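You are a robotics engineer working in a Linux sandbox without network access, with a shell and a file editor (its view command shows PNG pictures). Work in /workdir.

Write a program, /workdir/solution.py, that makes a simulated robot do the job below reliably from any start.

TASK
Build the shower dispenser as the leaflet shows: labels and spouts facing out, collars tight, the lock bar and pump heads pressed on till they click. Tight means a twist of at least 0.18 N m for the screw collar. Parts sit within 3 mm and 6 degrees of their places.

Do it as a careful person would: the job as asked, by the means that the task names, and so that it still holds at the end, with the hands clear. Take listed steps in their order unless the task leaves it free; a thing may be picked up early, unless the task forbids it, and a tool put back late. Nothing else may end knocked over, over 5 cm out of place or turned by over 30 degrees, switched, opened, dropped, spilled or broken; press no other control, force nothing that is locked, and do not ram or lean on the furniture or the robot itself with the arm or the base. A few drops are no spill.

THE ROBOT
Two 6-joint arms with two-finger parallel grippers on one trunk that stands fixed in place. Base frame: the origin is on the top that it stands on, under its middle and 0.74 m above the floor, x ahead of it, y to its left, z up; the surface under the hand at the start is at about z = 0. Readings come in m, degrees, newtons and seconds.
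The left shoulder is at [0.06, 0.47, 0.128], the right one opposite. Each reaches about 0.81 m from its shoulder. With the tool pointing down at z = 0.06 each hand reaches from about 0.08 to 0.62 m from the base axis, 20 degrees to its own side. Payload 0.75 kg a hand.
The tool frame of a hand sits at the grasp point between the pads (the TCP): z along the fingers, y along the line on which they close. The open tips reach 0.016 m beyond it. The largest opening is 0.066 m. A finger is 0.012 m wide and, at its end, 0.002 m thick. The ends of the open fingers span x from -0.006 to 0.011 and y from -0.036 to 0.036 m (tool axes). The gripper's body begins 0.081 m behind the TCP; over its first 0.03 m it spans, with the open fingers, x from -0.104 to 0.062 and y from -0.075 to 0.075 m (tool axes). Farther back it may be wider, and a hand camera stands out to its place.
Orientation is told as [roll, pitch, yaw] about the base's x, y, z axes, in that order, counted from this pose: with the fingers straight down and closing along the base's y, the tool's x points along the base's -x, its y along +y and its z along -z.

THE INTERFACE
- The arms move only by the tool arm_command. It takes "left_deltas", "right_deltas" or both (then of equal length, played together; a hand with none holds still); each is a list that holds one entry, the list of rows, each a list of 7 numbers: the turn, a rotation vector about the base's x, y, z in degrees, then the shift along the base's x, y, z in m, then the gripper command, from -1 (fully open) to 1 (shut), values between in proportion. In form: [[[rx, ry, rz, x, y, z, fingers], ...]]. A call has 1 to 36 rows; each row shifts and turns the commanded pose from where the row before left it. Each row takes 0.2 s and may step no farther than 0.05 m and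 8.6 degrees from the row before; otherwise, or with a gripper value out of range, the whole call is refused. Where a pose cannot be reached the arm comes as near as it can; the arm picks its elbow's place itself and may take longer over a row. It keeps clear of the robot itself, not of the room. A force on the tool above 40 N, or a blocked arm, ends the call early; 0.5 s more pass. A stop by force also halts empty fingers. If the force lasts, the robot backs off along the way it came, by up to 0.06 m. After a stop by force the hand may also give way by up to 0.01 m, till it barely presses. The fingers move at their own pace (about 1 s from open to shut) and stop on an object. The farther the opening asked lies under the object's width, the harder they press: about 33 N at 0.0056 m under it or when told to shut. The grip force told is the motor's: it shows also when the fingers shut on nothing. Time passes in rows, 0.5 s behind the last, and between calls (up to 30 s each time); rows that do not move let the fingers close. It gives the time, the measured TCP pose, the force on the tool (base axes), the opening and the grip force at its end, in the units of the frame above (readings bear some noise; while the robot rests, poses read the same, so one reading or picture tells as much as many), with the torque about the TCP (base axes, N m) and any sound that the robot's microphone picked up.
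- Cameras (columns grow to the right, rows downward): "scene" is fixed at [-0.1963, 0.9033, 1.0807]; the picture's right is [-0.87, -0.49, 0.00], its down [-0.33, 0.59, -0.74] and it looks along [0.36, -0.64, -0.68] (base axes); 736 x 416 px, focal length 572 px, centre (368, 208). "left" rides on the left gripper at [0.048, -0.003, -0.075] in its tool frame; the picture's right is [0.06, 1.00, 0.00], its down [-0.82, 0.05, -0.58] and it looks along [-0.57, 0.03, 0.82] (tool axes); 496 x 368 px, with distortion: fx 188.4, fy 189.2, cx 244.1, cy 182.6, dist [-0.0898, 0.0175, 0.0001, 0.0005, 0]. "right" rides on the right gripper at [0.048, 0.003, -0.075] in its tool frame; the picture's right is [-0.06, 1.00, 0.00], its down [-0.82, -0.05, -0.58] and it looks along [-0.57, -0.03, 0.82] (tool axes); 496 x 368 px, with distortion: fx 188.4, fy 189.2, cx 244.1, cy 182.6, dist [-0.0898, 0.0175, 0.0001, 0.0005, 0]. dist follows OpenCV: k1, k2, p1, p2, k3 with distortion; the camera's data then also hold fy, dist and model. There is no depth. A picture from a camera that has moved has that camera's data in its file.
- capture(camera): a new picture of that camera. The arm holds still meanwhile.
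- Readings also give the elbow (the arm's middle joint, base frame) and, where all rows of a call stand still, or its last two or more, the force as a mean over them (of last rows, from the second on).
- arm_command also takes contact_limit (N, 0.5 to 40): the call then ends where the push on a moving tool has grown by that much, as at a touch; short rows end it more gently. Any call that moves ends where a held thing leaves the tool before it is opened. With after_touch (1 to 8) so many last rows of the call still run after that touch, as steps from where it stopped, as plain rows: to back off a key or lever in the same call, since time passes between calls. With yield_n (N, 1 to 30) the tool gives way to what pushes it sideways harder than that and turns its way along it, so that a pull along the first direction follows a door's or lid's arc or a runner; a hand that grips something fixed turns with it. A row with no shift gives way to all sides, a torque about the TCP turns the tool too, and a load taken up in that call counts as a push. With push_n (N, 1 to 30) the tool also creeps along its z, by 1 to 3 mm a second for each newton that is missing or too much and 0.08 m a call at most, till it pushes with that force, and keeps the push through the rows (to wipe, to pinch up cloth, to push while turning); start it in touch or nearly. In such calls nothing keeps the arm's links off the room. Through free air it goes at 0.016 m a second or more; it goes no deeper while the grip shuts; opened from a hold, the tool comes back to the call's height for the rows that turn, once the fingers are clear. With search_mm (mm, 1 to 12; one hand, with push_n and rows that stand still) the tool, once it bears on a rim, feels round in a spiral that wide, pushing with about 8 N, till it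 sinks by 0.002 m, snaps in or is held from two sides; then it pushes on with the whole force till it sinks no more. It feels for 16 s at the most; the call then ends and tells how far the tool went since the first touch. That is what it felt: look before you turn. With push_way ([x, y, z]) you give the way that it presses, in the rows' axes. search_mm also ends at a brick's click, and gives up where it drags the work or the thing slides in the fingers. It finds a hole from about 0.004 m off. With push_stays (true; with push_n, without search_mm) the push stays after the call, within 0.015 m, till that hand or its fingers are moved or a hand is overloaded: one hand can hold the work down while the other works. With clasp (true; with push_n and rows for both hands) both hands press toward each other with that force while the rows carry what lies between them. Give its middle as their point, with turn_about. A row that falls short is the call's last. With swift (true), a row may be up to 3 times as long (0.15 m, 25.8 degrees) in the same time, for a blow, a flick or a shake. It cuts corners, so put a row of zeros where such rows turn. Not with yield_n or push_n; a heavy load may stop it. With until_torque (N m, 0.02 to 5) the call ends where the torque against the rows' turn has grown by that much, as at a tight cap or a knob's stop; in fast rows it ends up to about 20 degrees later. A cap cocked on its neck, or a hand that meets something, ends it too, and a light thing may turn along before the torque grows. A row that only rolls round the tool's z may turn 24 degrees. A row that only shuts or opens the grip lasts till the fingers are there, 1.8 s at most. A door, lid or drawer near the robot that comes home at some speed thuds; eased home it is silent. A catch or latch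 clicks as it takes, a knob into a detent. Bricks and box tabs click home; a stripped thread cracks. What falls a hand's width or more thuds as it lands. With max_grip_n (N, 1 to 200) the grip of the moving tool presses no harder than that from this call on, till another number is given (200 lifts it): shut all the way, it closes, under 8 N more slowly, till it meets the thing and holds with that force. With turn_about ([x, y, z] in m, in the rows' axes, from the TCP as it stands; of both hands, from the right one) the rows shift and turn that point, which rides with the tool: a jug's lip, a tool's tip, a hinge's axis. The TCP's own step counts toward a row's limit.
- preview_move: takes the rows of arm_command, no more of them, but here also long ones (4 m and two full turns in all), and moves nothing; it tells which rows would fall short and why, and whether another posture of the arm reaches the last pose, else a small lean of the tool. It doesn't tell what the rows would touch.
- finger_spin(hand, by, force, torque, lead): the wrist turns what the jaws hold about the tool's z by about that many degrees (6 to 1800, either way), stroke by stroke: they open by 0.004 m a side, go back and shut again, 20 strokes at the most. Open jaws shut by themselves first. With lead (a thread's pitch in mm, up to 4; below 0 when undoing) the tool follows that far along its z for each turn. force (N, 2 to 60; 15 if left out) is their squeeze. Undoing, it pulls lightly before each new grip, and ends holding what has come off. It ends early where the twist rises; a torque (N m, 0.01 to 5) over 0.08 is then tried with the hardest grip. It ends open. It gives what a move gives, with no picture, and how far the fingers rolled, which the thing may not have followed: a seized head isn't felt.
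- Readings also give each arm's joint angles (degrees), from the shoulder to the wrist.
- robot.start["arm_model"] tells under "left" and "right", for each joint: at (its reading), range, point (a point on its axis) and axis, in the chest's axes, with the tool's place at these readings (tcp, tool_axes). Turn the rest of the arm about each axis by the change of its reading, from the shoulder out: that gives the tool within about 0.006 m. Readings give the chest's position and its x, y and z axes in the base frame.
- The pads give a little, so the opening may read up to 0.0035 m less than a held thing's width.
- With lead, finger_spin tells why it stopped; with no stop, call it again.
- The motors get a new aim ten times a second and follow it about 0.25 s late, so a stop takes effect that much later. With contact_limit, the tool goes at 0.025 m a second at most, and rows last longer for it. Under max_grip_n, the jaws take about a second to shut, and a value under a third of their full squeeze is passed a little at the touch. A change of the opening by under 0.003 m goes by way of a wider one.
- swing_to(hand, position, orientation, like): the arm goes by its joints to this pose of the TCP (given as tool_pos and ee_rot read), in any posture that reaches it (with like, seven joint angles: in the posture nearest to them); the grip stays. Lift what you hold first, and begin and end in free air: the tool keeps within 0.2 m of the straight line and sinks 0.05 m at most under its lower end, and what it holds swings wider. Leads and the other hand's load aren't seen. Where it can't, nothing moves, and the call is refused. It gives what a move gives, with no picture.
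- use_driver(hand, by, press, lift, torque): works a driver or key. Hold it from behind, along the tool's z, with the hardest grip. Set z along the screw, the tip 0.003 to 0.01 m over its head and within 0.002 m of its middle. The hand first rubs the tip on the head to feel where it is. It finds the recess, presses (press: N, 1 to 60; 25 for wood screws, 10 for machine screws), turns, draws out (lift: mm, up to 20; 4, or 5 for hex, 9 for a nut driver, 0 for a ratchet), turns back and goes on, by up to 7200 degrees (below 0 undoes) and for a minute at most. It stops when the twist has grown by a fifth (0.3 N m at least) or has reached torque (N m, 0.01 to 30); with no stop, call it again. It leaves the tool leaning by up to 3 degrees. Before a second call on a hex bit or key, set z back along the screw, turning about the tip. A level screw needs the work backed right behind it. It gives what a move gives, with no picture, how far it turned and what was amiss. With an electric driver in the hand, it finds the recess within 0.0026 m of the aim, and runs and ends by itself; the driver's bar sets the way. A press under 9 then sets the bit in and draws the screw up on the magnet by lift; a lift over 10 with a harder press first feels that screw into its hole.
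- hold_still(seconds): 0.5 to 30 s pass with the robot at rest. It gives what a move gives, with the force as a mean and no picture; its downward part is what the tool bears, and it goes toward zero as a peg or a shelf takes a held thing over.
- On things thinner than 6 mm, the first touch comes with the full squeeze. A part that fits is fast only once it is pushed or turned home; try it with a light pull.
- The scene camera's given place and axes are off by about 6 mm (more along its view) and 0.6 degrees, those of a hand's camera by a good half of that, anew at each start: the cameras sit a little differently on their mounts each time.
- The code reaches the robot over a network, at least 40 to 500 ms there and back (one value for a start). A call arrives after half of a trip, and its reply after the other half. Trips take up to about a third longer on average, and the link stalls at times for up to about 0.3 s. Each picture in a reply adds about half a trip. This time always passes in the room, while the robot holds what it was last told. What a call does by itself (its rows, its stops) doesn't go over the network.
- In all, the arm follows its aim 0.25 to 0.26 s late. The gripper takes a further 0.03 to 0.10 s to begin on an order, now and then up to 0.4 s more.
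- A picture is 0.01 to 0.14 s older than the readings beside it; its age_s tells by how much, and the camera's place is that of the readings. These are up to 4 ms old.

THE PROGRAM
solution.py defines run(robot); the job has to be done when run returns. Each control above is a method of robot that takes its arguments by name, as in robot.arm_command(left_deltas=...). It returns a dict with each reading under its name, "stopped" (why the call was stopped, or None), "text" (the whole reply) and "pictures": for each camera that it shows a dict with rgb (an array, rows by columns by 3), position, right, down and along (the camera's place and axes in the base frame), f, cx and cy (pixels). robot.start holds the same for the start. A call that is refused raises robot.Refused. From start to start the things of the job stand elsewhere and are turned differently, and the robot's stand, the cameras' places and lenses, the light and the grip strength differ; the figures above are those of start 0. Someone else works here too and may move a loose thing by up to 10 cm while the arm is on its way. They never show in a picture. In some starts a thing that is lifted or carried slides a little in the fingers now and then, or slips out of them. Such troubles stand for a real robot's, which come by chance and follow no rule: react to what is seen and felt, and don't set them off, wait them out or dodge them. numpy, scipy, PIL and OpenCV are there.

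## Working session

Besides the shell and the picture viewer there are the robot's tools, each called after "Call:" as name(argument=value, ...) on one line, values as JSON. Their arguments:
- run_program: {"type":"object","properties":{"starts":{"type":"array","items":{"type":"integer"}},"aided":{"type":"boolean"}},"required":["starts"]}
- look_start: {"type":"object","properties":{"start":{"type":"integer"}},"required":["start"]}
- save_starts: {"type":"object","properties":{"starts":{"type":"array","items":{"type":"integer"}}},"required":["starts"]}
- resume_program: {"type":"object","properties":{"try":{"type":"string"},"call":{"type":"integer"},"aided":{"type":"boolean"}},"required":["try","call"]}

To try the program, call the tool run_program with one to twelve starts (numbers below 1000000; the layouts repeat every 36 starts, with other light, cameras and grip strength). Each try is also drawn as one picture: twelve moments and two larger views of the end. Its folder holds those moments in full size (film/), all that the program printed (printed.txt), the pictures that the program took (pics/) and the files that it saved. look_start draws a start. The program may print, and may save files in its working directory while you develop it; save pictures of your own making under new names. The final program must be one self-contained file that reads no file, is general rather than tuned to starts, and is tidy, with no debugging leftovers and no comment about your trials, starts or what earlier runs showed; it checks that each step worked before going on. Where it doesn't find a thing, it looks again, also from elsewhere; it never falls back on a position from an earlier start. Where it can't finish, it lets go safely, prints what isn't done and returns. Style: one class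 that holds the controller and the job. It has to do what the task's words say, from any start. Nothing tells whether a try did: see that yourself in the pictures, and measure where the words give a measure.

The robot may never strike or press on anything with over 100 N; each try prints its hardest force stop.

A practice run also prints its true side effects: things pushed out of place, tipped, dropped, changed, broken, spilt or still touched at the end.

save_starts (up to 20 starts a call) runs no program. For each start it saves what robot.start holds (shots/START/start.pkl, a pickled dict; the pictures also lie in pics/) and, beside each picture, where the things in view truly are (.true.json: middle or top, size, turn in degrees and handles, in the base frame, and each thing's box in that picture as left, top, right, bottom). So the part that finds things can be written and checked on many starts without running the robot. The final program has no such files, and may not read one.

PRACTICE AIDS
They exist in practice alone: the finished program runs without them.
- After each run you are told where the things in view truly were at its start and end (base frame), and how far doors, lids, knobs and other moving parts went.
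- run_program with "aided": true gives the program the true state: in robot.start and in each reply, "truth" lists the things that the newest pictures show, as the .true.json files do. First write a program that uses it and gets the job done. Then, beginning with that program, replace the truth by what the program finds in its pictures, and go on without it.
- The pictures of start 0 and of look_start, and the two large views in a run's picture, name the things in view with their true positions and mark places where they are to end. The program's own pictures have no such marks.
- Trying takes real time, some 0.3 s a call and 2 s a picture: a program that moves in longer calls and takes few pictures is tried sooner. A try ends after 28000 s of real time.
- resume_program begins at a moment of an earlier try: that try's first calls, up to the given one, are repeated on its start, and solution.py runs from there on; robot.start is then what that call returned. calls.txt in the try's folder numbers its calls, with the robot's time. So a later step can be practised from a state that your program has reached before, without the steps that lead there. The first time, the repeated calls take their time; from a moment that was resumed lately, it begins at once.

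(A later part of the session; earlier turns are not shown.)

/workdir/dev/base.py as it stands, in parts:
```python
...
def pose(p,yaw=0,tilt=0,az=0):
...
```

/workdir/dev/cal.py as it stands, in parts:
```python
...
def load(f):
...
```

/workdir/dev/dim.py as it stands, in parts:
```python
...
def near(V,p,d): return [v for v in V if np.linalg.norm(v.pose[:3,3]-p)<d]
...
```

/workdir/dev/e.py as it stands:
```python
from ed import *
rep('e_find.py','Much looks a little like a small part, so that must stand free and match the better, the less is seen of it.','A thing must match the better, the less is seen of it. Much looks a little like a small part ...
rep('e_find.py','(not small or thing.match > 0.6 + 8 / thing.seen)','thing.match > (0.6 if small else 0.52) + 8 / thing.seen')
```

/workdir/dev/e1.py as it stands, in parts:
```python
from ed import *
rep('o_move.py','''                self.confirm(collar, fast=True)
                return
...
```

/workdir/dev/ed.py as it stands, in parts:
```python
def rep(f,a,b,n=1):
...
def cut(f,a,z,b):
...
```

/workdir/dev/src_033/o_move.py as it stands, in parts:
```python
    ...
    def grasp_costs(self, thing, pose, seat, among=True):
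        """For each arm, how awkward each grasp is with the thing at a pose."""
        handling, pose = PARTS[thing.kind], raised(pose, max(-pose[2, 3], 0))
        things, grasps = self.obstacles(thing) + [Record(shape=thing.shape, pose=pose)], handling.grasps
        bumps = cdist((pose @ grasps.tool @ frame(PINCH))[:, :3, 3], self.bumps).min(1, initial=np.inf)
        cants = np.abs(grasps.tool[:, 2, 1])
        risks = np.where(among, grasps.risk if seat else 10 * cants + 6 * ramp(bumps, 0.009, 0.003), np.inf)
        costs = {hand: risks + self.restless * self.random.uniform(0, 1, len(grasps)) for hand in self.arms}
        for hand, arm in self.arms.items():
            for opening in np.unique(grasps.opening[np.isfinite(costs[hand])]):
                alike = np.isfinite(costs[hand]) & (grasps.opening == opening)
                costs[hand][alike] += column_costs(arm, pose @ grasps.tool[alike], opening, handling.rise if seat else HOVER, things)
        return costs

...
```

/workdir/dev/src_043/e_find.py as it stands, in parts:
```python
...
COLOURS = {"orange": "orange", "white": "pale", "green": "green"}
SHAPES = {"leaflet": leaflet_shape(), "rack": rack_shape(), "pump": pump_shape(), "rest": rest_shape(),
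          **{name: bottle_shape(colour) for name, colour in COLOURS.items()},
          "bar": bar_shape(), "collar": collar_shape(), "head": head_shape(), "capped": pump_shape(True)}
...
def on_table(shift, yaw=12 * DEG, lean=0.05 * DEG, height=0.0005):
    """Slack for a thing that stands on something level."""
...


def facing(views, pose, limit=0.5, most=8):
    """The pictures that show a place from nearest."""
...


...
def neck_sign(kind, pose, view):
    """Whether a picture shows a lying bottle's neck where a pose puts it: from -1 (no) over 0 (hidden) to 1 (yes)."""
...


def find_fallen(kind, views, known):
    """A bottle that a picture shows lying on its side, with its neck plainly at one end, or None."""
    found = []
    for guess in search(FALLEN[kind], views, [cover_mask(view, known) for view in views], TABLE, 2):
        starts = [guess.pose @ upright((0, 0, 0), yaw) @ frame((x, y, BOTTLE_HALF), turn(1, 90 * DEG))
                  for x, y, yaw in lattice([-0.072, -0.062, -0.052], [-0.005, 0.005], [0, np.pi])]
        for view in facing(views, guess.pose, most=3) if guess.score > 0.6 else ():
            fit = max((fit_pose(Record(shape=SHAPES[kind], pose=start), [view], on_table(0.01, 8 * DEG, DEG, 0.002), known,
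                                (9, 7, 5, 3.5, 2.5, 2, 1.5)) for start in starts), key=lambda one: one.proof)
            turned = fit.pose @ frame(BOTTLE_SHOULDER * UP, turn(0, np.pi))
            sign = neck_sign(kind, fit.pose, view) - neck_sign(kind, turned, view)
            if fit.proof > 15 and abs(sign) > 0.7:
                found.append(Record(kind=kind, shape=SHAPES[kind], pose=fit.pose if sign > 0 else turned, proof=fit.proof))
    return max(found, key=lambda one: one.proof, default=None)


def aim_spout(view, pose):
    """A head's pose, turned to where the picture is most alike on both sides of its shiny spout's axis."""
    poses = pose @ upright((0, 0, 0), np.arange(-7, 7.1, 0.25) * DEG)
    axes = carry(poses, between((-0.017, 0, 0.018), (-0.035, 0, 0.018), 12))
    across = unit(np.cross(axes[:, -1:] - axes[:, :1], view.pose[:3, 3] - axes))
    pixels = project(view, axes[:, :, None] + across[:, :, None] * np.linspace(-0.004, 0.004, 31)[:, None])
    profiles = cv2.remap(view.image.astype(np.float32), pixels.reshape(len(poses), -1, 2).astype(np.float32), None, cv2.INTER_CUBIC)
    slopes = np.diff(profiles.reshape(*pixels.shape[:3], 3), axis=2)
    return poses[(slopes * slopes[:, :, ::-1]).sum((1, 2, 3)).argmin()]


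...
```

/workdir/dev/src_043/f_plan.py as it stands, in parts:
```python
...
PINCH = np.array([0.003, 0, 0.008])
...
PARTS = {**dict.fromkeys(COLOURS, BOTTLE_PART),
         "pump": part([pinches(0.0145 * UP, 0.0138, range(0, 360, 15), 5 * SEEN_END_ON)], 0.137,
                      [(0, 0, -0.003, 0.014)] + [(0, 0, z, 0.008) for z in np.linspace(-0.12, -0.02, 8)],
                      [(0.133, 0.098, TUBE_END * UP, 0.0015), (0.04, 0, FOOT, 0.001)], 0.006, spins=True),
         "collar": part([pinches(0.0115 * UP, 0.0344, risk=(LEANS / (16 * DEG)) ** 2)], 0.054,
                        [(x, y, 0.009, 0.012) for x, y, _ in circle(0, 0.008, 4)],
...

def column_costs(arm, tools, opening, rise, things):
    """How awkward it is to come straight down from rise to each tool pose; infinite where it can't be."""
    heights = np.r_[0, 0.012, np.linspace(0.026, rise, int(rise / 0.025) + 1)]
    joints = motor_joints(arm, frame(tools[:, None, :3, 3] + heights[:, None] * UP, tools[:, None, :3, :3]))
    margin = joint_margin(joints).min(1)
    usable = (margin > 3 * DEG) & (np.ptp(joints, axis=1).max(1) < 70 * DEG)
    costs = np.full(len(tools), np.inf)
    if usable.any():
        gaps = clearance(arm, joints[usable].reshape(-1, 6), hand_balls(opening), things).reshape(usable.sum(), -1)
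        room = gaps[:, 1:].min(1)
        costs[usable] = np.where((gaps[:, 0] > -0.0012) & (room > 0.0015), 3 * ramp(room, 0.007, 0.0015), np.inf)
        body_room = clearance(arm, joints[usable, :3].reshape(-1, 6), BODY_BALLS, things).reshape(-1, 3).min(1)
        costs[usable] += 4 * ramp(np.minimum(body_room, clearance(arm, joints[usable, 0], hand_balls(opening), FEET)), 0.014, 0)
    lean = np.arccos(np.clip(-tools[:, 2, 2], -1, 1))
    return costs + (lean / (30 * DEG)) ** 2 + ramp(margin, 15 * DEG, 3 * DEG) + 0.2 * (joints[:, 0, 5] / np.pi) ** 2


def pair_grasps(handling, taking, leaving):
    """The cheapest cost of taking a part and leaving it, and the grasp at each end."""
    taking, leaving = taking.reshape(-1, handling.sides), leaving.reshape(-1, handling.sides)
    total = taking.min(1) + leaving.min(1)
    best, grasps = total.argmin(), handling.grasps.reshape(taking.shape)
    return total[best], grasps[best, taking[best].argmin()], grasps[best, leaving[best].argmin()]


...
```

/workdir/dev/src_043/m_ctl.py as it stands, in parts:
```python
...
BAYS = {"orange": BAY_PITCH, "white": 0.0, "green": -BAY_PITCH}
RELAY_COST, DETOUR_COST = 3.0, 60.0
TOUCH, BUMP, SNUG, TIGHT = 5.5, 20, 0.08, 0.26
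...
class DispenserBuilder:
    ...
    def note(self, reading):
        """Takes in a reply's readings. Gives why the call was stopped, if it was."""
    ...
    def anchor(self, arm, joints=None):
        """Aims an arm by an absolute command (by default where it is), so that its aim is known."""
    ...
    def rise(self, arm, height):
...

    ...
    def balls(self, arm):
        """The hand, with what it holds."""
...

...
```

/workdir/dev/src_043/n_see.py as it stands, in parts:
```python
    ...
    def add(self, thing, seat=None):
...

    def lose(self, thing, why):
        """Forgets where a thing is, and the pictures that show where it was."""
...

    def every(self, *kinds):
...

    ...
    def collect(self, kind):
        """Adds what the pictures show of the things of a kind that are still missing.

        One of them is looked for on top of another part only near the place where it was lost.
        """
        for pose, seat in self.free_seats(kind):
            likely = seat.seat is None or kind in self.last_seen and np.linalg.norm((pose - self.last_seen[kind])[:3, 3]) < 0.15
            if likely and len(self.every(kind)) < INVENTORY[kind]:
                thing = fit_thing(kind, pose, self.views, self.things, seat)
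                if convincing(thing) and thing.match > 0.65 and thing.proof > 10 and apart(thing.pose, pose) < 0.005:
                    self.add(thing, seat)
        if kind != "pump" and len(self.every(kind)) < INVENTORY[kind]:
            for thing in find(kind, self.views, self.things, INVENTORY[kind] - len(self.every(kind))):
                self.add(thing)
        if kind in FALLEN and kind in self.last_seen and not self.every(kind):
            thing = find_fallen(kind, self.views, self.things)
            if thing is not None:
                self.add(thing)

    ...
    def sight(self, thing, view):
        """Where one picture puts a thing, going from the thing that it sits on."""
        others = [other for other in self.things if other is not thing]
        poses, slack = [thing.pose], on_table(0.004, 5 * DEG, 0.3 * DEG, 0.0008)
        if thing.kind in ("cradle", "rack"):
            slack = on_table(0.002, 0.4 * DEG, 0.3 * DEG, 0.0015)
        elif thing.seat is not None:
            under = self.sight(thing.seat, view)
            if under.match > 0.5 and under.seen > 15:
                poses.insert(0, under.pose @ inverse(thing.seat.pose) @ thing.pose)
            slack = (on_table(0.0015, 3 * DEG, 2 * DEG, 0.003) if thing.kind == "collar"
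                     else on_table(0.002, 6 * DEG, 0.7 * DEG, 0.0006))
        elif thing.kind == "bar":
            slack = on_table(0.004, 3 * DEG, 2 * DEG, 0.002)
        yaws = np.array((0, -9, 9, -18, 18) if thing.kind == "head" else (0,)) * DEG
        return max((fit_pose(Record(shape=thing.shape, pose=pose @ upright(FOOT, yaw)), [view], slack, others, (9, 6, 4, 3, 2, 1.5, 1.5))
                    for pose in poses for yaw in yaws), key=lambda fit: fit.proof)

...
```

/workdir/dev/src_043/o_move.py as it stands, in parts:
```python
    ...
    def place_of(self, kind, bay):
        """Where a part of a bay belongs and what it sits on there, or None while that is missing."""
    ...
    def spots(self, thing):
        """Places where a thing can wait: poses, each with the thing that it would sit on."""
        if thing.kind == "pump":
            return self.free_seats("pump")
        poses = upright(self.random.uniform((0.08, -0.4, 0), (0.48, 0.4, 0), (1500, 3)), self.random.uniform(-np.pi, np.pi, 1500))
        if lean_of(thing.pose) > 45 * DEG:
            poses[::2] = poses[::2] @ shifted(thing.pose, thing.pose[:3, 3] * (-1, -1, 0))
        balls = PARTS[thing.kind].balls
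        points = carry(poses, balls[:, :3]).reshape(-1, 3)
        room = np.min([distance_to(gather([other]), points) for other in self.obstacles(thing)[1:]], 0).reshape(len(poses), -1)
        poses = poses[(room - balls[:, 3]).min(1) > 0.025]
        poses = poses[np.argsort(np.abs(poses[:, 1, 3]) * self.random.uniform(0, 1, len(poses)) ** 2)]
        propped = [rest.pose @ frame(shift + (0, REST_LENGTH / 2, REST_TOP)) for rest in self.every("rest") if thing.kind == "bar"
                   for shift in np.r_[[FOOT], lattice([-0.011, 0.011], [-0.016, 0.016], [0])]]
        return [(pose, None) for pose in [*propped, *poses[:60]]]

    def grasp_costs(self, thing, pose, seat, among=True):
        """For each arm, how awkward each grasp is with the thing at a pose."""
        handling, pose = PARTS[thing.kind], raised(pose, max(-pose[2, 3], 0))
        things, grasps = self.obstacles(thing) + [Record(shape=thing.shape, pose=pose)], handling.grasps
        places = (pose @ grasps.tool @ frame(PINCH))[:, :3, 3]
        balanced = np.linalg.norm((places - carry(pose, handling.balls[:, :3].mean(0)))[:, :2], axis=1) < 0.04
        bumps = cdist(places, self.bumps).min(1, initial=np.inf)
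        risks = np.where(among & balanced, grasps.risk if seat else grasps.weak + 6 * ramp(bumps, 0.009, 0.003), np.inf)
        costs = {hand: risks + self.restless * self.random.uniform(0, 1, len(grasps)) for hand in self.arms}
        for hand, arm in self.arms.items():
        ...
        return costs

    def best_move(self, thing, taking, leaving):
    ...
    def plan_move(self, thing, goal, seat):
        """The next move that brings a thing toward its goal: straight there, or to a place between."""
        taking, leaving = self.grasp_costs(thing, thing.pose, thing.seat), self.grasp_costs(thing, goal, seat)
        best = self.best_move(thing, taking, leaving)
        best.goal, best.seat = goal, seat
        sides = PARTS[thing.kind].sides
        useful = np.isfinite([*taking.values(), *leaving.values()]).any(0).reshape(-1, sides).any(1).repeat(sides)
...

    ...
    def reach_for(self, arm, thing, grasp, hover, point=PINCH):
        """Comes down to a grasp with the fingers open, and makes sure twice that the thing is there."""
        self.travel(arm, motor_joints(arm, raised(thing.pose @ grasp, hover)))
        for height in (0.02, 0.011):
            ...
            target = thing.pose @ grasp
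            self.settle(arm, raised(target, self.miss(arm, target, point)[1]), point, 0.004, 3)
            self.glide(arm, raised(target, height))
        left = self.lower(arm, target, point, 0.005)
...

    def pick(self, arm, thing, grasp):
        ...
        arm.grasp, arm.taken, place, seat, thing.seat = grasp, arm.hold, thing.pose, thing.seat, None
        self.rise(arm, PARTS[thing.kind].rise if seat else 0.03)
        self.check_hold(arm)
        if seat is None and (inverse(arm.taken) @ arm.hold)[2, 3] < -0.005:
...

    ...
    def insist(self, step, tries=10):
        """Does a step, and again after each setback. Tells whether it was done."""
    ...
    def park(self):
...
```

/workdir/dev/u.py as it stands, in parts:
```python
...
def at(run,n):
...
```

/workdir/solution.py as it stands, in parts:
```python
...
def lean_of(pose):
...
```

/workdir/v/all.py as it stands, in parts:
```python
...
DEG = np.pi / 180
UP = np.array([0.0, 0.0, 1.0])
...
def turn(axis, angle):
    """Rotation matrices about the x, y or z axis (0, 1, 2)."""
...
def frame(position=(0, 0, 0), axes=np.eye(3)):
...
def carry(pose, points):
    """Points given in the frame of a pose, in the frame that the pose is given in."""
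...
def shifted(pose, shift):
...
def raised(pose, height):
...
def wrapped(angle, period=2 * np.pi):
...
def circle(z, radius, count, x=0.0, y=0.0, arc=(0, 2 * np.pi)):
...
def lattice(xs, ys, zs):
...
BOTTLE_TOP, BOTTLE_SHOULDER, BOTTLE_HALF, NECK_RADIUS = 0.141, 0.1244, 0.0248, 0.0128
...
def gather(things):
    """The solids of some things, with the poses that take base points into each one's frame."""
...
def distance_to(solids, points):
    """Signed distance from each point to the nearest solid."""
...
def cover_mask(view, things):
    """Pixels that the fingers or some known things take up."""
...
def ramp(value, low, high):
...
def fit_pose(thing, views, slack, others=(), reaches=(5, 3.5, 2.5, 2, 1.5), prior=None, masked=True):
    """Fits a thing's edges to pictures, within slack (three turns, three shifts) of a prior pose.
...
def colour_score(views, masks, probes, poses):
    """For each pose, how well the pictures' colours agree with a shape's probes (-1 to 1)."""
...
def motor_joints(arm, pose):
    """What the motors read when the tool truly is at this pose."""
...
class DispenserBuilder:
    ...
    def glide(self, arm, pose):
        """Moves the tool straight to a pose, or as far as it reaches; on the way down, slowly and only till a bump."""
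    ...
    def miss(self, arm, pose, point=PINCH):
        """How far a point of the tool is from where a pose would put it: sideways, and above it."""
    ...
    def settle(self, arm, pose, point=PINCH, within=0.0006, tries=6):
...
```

View /workdir/v/a.png

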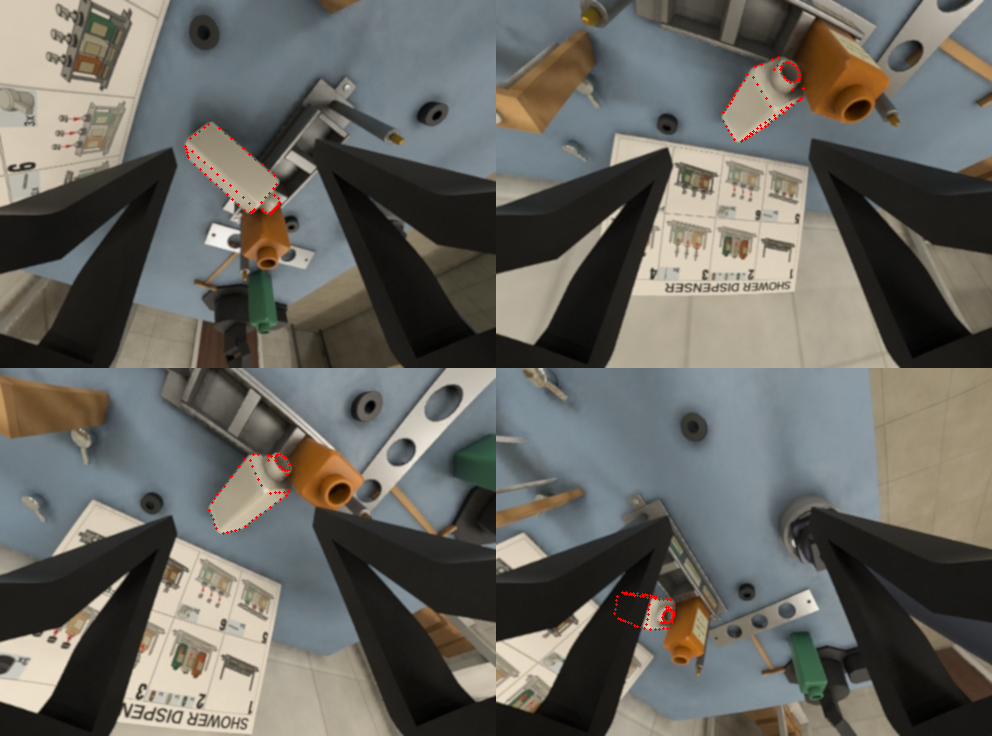

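```bash
cd /workdir/dev; python3 - <<'E'
from ed import *
rep('e_find.py','''def find_fallen(kind, views, known):''','''def neck_first(kind, pose, views):
    """A bottle whose body lies at a pose, with its neck at the end where the pictures plainly show it, or None."""
    turned = pose @ frame(BOTTLE_SHOULDER * UP, turn(0, np.pi))
    sign = sum(neck_sign(kind, pose, view) - neck_sign(kind, turned, view) for view in views)
    return Record(kind=kind, shape=SHAPES[kind], pose=pose if sign > 0 else turned) if abs(sign) > 0.7 else None


def find_fallen(kind, views, known):''')
cut('e_find.py','''            turned = fit.pose @ frame(BOTTLE_SHOULDER''','def aim_spout','''            bottle = neck_first(kind, fit.pose, [view])
            if fit.proof > 15 and bottle is not None:
                found.append((fit.proof, bottle))
    return max(found, key=lambda one: one[0], default=(0, None))[1]


def find_leaning(kind, views, known, near, random):
    """A bottle that several pictures show near a pose, aslant with one corner on the table, or None."""
    colour, masks = COLOURS[kind], [cover_mask(view, known) for view in views]
    spread, corners = np.arange(-0.3, 0.3, 0.01), lattice([-1, 1], [-1, 1], [-1, 1])
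    cells = lattice(near[0, 3] + spread, near[1, 3] + spread, np.arange(0.03, 0.075, 0.01))
    cells = cells[distance_to(gather(known), cells) > 0.018]
    merit = colour_score(views, masks, [(0.02 * np.r_[np.eye(3), -np.eye(3)], colour, 1)], frame(cells))
    middles = frame(cells[np.argsort(-merit)[:100]].repeat(30, 0), Rotation.from_quat(random.normal(size=(3000, 4))).as_matrix())
    probes = [(lattice([-0.019, 0.019], [-0.019, 0.019], [-0.054, 0, 0.054]), colour, 2),
              (np.r_[circle(-0.05, 0.042, 8), circle(0.05, 0.042, 8), corners * (0.022, 0.022, 0.076)], "not " + colour, 1)]
    for scatter in (1, 1, 0.7, 0.5):
        shifts, turns = random.normal(0, scatter, (2, len(middles), 3))
        middles = middles @ frame(0.008 * shifts, Rotation.from_rotvec(12 * DEG * turns).as_matrix())
        middles = raised(middles, -carry(middles, corners * (0.023, 0.023, 0.061))[..., 2].min(1, keepdims=True))
        middles = middles[np.argsort(-colour_score(views, masks, probes, middles))[:60]].repeat(50, 0)
    views = facing(views, middles[0], most=4)
    fit = max((fit_pose(Record(shape=SHAPES[kind], pose=start), views, on_table(0.008, 8 * DEG, 8 * DEG, 0.008), known,
                        (10, 7, 5, 3.5, 2.5, 2, 1.5)) for start in middles[::100] @ frame(-BOTTLE_SHOULDER / 2 * UP)),
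              key=lambda one: one.proof)
    return neck_first(kind, fit.pose, views) if fit.match > 0.65 and fit.proof > 35 else None


''')
rep('n_see.py','''            thing = find_fallen(kind, self.views, self.things)
''','''            thing = (find_fallen(kind, self.views, self.things)
                     or find_leaning(kind, self.views, self.things, self.last_seen[kind], self.random))
''')
rep('f_plan.py','''def pair_grasps(''','''def lopsided(handling, pose, tools):
    """Whether a part at a pose may swing down when it is lifted by each of some grasps."""
    levers = (tools @ frame(PINCH))[..., :3, 3] - handling.balls[:, :3].mean(0)
    return np.linalg.norm(levers @ pose[:2, :3].T, axis=-1) >= 0.04


def pair_grasps(''')
rep('o_move.py','''        places = (pose @ grasps.tool @ frame(PINCH))[:, :3, 3]
        balanced = np.linalg.norm((places - carry(pose, handling.balls[:, :3].mean(0)))[:, :2], axis=1) < 0.04
        bumps = cdist(places, self.bumps).min(1, initial=np.inf)
        risks = np.where(among & balanced, grasps.risk if seat else grasps.weak + 6 * ramp(bumps, 0.009, 0.003), np.inf)
''','''        bumps = cdist((pose @ grasps.tool @ frame(PINCH))[:, :3, 3], self.bumps).min(1, initial=np.inf)
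        risks = np.where(among, grasps.risk if seat else grasps.weak + 6 * ramp(bumps, 0.009, 0.003), np.inf)
        risks[lopsided(handling, pose, grasps.tool)] += swing_cost
''')
rep('o_move.py','def grasp_costs(self, thing, pose, seat, among=True):','def grasp_costs(self, thing, pose, seat, among=True, swing_cost=np.inf):')
rep('o_move.py','''        taking, leaving = self.grasp_costs(thing, thing.pose, thing.seat), self.grasp_costs(thing, goal, seat)
        best = self.best_move(thing, taking, leaving)
        best.goal, best.seat = goal, seat
''','''        taking, leaving = self.grasp_costs(thing, thing.pose, thing.seat, swing_cost=SWING_COST), self.grasp_costs(thing, goal, seat)
        best = self.best_move(thing, taking, leaving)
        best.goal, best.seat = goal, seat
        if thing.kind in BAYS and not thing.faced:
            best.cost = np.inf
''')
rep('m_ctl.py','RELAY_COST, DETOUR_COST = 3.0, 60.0','RELAY_COST, DETOUR_COST, SWING_COST = 3.0, 60.0, 120.0')
rep('o_move.py','''            poses[::2] = poses[::2] @ shifted(thing.pose, thing.pose[:3, 3] * (-1, -1, 0))
''','''            roll = np.arctan2(thing.pose[2, 1], -thing.pose[2, 0])
            poses[::2] = poses[::2] @ frame(BOTTLE_HALF * UP, turn(1, np.pi / 2) @ turn(2, roll - wrapped(roll, np.pi / 2)))
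''')
rep('o_move.py','''        self.rise(arm, PARTS[thing.kind].rise if seat else 0.03)
''','''        self.rise(arm, PARTS[thing.kind].rise if seat else 0.12 if lopsided(PARTS[thing.kind], place, grasp.tool) else 0.03)
''')
E
cat > res139.py <<'E'
def run(robot):
    B=Dev(robot);d=pickle.load(open('/workdir/v/044_start139.state','rb'))[1];d.pop('reading',None);vars(B).update(d);B.note(robot.start)
    o=B.every('orange')[0];o.pose,o.seat=B.place_of('orange','orange');o.faced=True;B.built['orange','orange']=o
    try: B.lose(B.every('white')[0],'')
    except Setback: pass
    for a in B.arms.values(): a.asked=a.opening;B.anchor(a)
    B.insist(partial(B.fit_bottle,'white'),4);B.park();B.robot.capture(camera='scene')
    for t in B.robot.truth: B.log('END',t['name'],t['centre'],str(t['yaw']),str(t['tilt']),t['foot_top_z'])
E
ls /workdir/dev/*.py | tr '\n' ' '; grep -l "\.state" *.py; cd ..; python3 dev/mk.py; cd dev; cat > t2.py <<'E'
from t_lean import *
import u
for n in (0,1,2,3):
    T=u.find_leaning('white',V[:n],B.things,w.pose,B.random);print(n,T and T.pose[:3,3])
B.add(T)
c=B.grasp_costs(T,T.pose,None,swing_cost=120)
for h in c: print(h,[(int(i),round(float(c[h][i]),1)) for i in np.argsort(c[h])[:8]])
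t=time.time();m=B.plan_move(T,*B.place_of('white','white'));print(m.arm.hand,m.cost,m.goal,time.time()-t)
E
head -8 u.py; python3 t2.py
```

```text
/workdir/dev/aims.py /workdir/dev/ba.py /workdir/dev/ba0.py /workdir/dev/ba1.py /workdir/dev/ba2.py /workdir/dev/base.py /workdir/dev/cal.py /workdir/dev/dbg.py /workdir/dev/dim.py /workdir/dev/dims.py /workdir/dev/drift.py /workdir/dev/e.py /workdir/dev/e1.py /workdir/dev/ed.py /workdir/dev/eng.py /workdir/dev/ex1.py /workdir/dev/ex10.py /workdir/dev/ex11.py /workdir/dev/ex2.py /workdir/dev/ex3.py /workdir/dev/ex4.py /workdir/dev/ex5.py /workdir/dev/ex6.py /workdir/dev/ex7.py /workdir/dev/ex8.py /workdir/dev/ex9.py /workdir/dev/f1.py /workdir/dev/fd.py /workdir/dev/fs.py /workdir/dev/hb.py /workdir/dev/hc.py /workdir/dev/hcol.py /workdir/dev/hh.py /workdir/dev/hl.py /workdir/dev/hp.py /workdir/dev/hp2.py /workdir/dev/hp3.py /workdir/dev/k1.py /workdir/dev/kin.py /workdir/dev/lay.py /workdir/dev/lg.py /workdir/dev/lib.py /workdir/dev/ll.py /workdir/dev/mk.py /workdir/dev/mont.py /workdir/dev/pc.py /workdir/dev/q1.py /workdir/dev/q10.py /workdir/dev/q11.py /workdir/dev/q12.py /workdir/dev/q13.py /workdir/dev/q14.py /workdir/dev/q15.py /workdir/dev/q16.py /workdir/dev/q17.py /workdir/dev/q18.py /workdir/dev/q19.py /workdir/dev/q2.py /workdir/dev/q20.py /workdir/dev/q21.py /workdir/dev/q22.py /workdir/dev/q23.py /workdir/dev/q24.py /workdir/dev/q25.py /workdir/dev/q26.py /workdir/dev/q27.py /workdir/dev/q3.py /workdir/dev/q4.py /workdir/dev/q5.py /workdir/dev/q6.py /workdir/dev/q7.py /workdir/dev/q8.py /workdir/dev/q9.py /workdir/dev/res139.py /workdir/dev/rp.py /workdir/dev/rs.py /workdir/dev/sh.py /workdir/dev/solution_028.py /workdir/dev/solution_039.py /workdir/dev/solution_043.py /workdir/dev/st.py /workdir/dev/t.py /workdir/dev/t1.py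 /workdir/dev/t2.py /workdir/dev/t3.py /workdir/dev/t4.py /workdir/dev/t_lean.py /workdir/dev/topple.py /workdir/dev/u.py /workdir/dev/up.py /workdir/dev/v1.py /workdir/dev/z.py /workdir/dev/zoom.py dbg.py
q1.py
q11.py
q12.py
q13.py
q16.py
q18.py
q19.py
q2.py
q20.py
q21.py
q22.py
q23.py
q24.py
q25.py
q26.py
q27.py
q3.py
q4.py
q5.py
q8.py
res139.py
rp.py
solution_028.py
t1.py
t2.py
t4.py
t_lean.py
u.py
1993 lines
from sh import *
def at(run,n):
    B=state(f'/workdir/runs/{run}/survey.state');v=loadview(run,n);arm=B.arms[v.hand]
    B.things=v.things;arm.joints=v.joints;arm.opening=v.opening;arm.hold=v.hold
    arm.held=next((t for t in v.things if t.held),None)
    for t in B.things: t.seat=next((o for o in B.things if o.kind==t.seat and apart(o.pose,t.pose)<.13),None) if t.seat else None
    B.cradle=B.every('cradle')[0]
    return B,arm,v
0 None
1 None
2 [0.39 0.02 0.03]
3 [0.39 0.02 0.03]
left [(0, inf), (1, inf), (2, inf), (3, inf), (4, inf), (5, inf), (6, inf), (7, inf)]
right [(0, inf), (1, inf), (2, inf), (3, inf), (4, inf), (5, inf), (6, inf), (7, inf)]
Traceback (most recent call last):
  File "/workdir/dev/t2.py", line 8, in <module>
    t=time.time();m=B.plan_move(T,*B.place_of('white','white'));print(m.arm.hand,m.cost,m.goal,time.time()-t)
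                    ~~~~~~~~~~~^^^^^^^^^^^^^^^^^^^^^^^^^^^^^^^^
  File "/workdir/v/all.py", line 1666, in plan_move
    self.lose(thing, f"no grasp brings the {thing.kind} to its place")
    ~~~~~~~~~^^^^^^^^^^^^^^^^^^^^^^^^^^^^^^^^^^^^^^^^^^^^^^^^^^^^^^^^^
  File "/workdir/v/all.py", line 1448, in lose
    raise Setback(why)
lib.Setback: no grasp brings the white to its place
```

```bash
cd /workdir/dev; python3 - <<'E'
from ed import *
rep('f_plan.py','''def column_costs(''','''def withdrawn(tools, height):
    """Tool poses drawn back to a height: straight up, or along the pads where those stand aslant."""
    across = tools[..., :3, 1]
    slant = across[..., 2:] * (np.abs(across[..., 2:]) > 0.22)
    return shifted(tools, height * (UP - slant * across) / np.maximum(1 - slant ** 2, 0.3))


def column_costs(''')
rep('f_plan.py','frame(tools[:, None, :3, 3] + heights[:, None] * UP, tools[:, None, :3, :3]))','withdrawn(tools[:, None], heights[:, None]))')
rep('f_plan.py','to come straight down from rise','to come down from rise')
rep('o_move.py','motor_joints(arm, raised(thing.pose @ grasp, hover))','motor_joints(arm, withdrawn(thing.pose @ grasp, hover))')
rep('o_move.py','''            self.settle(arm, raised(target, self.miss(arm, target, point)[1]), point, 0.004, 3)
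            self.glide(arm, raised(target, height))''','''            self.settle(arm, withdrawn(target, self.miss(arm, target, point)[1]), point, 0.004, 3)
            self.glide(arm, withdrawn(target, height))''')
E
python3 t2.py; cd ..; python3 dev/mk.py dev/dbg.py dev/res139.py; cat dev/rs.py | head -20; cat dev/topple.py
```

```text
0 None
1 None
2 [0.39 0.02 0.03]
3 [0.39 0.02 0.03]
left [(280, 2.5), (243, 2.6), (275, 2.6), (265, 3.6), (297, 3.8), (278, 4.7), (246, 5.2), (248, 5.5)]
right [(280, 2.4), (284, 2.4), (242, 3.2), (274, 3.2), (296, 4.0), (264, 4.0), (278, 4.8), (246, 5.4)]
right 6.60121411476178 [[ 0.94 -0.35  0.    0.42]
 [ 0.35  0.94  0.    0.04]
 [ 0.    0.    1.    0.  ]
 [ 0.    0.    0.    1.  ]] 5.173633098602295
2098 lines
"summary of runs: python3 dev/rs.py 023"
import sys,glob,re,numpy as np
for d in sorted(glob.glob(f'/workdir/runs/{sys.argv[1]}_start*'),key=lambda x:int(x.split('start')[1])):
    L=open(d+'/log.txt').read().splitlines();o=[]
    for l in L:
        if 'SETBACK' in l or 'REFUSED' in l or 'RELAY' in l or re.search('thud|pop|crack|passed its limit',l) or ' press ' in l: o.append(re.sub(r'\s+',' ',l)[:70])
    print(d.split('/')[-1],'|'.join(o[:int(sys.argv[2]) if len(sys.argv)>2 else 12]))
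class Top(Dev):
    toppled=False
    def fit_bottle(s,bay):
        which=list(BAYS)[int(abs(s.robot.start['left_tool_pos'][0])*1e4+1)%3]
        if bay==which and not s.toppled:
            thing=s.every(bay)[0];c=s.grasp_costs(thing,thing.pose,None);m=s.best_move(thing,c,c);s.pick(m.arm,thing,m.take);arm=m.arm
            s.toppled=True;low=raised(s.tool(arm),-0.022)
            goals=[nudged(low@frame(PINCH),np.r_[np.cos(a),np.sin(a),0,0,0,0]*31*DEG)@frame(-PINCH) for a in s.random.uniform(0,6.28,20)]
            q=motor_joints(arm,np.array(goals));ok=np.minimum(joint_margin(q),10*DEG)+5*np.minimum(clearance(arm,q,s.balls(arm),s.obstacles(thing)[1:]),.01)
            s.glide(arm,goals[ok.argmax()]);arm.held=None;s.open_fingers(arm,OPEN);s.rise(arm,.06);s.log('TOPPLED',bay)
            s.lose(thing,'toppled')
        super().fit_bottle(bay)
        if s.toppled: s.save('end');raise StopIteration
def run(robot):
    B=Top(robot)
    try: B.build()
    except StopIteration: print('bottle done')
```

Call:
resume_program(try="044_start139", call=116, aided=true)

```text
start 139: the program ran to its end; ended at 333 s after 78 calls; force stops 0; side effects: none; picture: runs/045_start139/film.png
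truly, at the start (base frame, m): orange dispenser bottle middle [0.382, 0.255, 0.071], turned -138.0 degrees; dip tube pump middle [0.345, -0.23, 0.094], turned -90.0 degrees; white dispenser bottle middle [0.361, 0.023, 0.071], turned 140.0 degrees; dip tube pump middle [0.345, -0.29, 0.094], turned -90.0 degrees; green dispenser bottle middle [0.083, 0.301, 0.071], turned -111.0 degrees; dip tube pump middle [0.345, -0.35, 0.094], turned -90.0 degrees; screw collar middle [0.441, -0.095, 0.009], turned 42.0 degrees; pump head middle [0.403, -0.208, 0.011], turned 108.0 degrees; screw collar middle [0.149, 0.096, 0.009], turned -1.0 degrees; pump head middle [0.56, -0.276, 0.011], turned 121.0 degrees; screw collar middle [0.111, -0.2, 0.009], turned -61.0 degrees; pump head middle [0.258, -0.32, 0.011], turned -155.0 degrees; lock bar middle [0.153, 0.188, 0.011], turned -172.0 degrees; leaflet middle [0.584, 0.022, 0.133], turned -89.0 degrees
truly, at the end (base frame, m): orange dispenser bottle middle [0.25, 0.067, 0.079], turned -90.0 degrees; dip tube pump middle [0.345, -0.23, 0.094], turned -90.0 degrees; white dispenser bottle middle [0.251, -0.001, 0.079], turned -90.0 degrees; dip tube pump middle [0.345, -0.29, 0.094], turned -90.0 degrees; green dispenser bottle middle [0.083, 0.301, 0.071], turned -111.0 degrees; dip tube pump middle [0.345, -0.35, 0.094], turned -90.0 degrees; screw collar middle [0.441, -0.095, 0.009], turned 42.0 degrees; pump head middle [0.403, -0.208, 0.011], turned 108.0 degrees; screw collar middle [0.149, 0.096, 0.009], turned -1.0 degrees; pump head middle [0.56, -0.276, 0.011], turned 121.0 degrees; screw collar middle [0.111, -0.2, 0.009], turned -61.0 degrees; pump head middle [0.258, -0.32, 0.011], turned -155.0 degrees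; lock bar middle [0.153, 0.188, 0.011], turned -172.0 degrees
```

```bash
cd /workdir; d=$(ls -td runs/* | head -1); echo $d; cut -c1-190 $d/log.txt | head -90
```

```text
runs/045_start139
2 look_at seek
4 look_at seek
7 add white [388.3  20.1  31.6] 62 65 m1.00/0 T [0.326, 0.023, 0.059] y-119 t63 z-0.004
7 MOVE white right 7.5 l40 y90 z85.0 l40 y90 z85.0 RELAY [383.9  93.9   0. ] t 216
10 sight/reach_for white m0.71/60 [ 0.  -0.1 -0.7] [-0.6  1.2 -1. ] T [0.326, 0.023, 0.059] y-119 t63 z-0.004 30.6
12 sight/reach_for white m0.57/46 [ 0.  -0.   0.2] [-0.1  0.4 -0.7] T [0.326, 0.023, 0.059] y-119 t63 z-0.004 29.8
17 lower (9.7 10.0) (3.2 3.1) [-0.3  1.4 10. ]
22 shut 49.0 32.5
24 held white m0.56/28 [-0.1 -0.1 -0.3] [-0.6 -1.   0.5] T [0.327, 0.026, 0.088] y-118 t62 z0.024 60.2
28 held white m0.73/29 [ 3.1 -1.4 -0.5] [ 1.4  3.2 -0.8] T [0.364, 0.071, 0.109] y136 t3 z0.037 40.5
33 lower (0.9 5.7) (2.2 4.3) [4.8 8.9 6.5]
37 sight/confirm white m0.75/46 [-0.1  0.1  2.4] [1.3 2.3 0.8] T [0.386, 0.095, 0.071] y137 t0 z0.0 0.8
37 look_at face
41 MOVE white left 0.3 l10 y15 z134.5 l10 y15 z134.5  t 283
43 sight/reach_for white m0.88/65 [0.  0.1 0.4] [ 0.3 -0.8  0. ] T [0.386, 0.095, 0.071] y137 t0 z0.0 0.8
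45 sight/reach_for white m0.84/63 [-0.   0.1  0. ] [-0.   0.4  0. ] T [0.386, 0.095, 0.071] y137 t0 z0.0 0.8
49 lower (1.1 12.5) (0.7 -0.2) [ 1.7 -1.5  2.5]
50 shut 25.5 33.0
52 held white m0.87/51 [ 0.2  0.1 -0.4] [-0.4  0.4 -0.1] T [0.386, 0.096, 0.1] y136 t1 z0.029 30.1
56 held white m0.81/50 [-0.   0.1 -0.1] [-0.2 -0.  -0.1] T [0.252, -0.001, 0.133] y-90 t0 z0.063 63.2
56 sight/approach cradle m0.98/167 [-0. -0.  0.] [-0.1 -0.1 -0.5]  -0.5
58 held white m0.80/50 [-0.   0.  -0.1] [-0.  -0.1 -0. ] T [0.25, -0.002, 0.129] y-90 t0 z0.058 58.6
63 lower (0.5 17.4) (1.6 -0.2) [-0.6  1.2  0.5]
64 held white m0.80/50 [ 0.  -0.1  0.1] [0.1 0.1 0. ] T [0.251, -0.002, 0.103] y-89 t1 z0.032 33.0
72 lower (1.6 9.5) (2.2 3.1) [ 0.5 -3.  14.6]
72 feel white True 0 (2.2 2.1) [-0.8  2.1  2.1]
76 sight/confirm white m0.84/60 [-0.1  0.2  0.5] [ 1.1 -1.   0.5] T [0.251, -0.001, 0.079] y-90 t0 z0.008 7.5
78 END orange dispenser bottle [0.25, 0.067, 0.079] -90.0 0 [0.008, 0.149]
78 END dip tube pump [0.345, -0.23, 0.094] -90.0 0 [0.011, 0.176]
78 END white dispenser bottle [0.251, -0.001, 0.079] -90.0 0 [0.008, 0.149]
78 END dip tube pump [0.345, -0.29, 0.094] -90.0 0 [0.011, 0.176]
78 END green dispenser bottle [0.083, 0.301, 0.071] -111.0 0 [0.0, 0.141]
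78 END dip tube pump [0.345, -0.35, 0.094] -90.0 0 [0.011, 0.176]
78 END screw collar [0.441, -0.095, 0.009] 42.0 0 [0.0, 0.019]
78 END pump head [0.403, -0.208, 0.011] 108.0 0 [0.0, 0.021]
78 END screw collar [0.149, 0.096, 0.009] -1.0 0 [0.0, 0.019]
78 END pump head [0.56, -0.276, 0.011] 121.0 0 [0.0, 0.021]
78 END screw collar [0.111, -0.2, 0.009] -61.0 0 [0.0, 0.019]
78 END pump head [0.258, -0.32, 0.011] -155.0 0 [0.0, 0.021]
78 END lock bar [0.153, 0.188, 0.011] -172.0 18 [0.0, 0.022]
```

```bash
cd /workdir/dev; python3 - <<'E'
from ed import *
rep('n_see.py','''        elif thing.kind == "bar":
            slack''','''        elif thing.kind == "bar" or abs(wrapped(lean_of(thing.pose), np.pi / 2)) > 5 * DEG:
            slack''')
E
cp ../v/044_start139.state ../runs/045_start139/survey.state; cat > t3.py <<'E'
from u import *
for n in (10,12):
    B,arm,v=at('045_start139',n);t=B.every('white')[0];f=B.sight(t,v);print(n,f.match,f.seen,lean_of(f.pose)/DEG,f.pose[:3,3]*1e3)
E
python3 t3.py; cd ..; python3 dev/mk.py; python3 -m pyflakes solution.py 2>&1 | head; cp solution.py dev/solution_046.py; cp -r src dev/src_046; diff dev/solution_043.py solution.py | grep -c '^[<>]'; grep -n "open(\|pickle\|truth" solution.py
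```

```text
10 0.6900324914027813 60 63.363947081213695 [387.51  21.97  29.44]
12 0.7092594140472428 54 63.069914039395876 [387.52  22.04  28.69]
2000 lines
python3.13: No module named pyflakes
86
```

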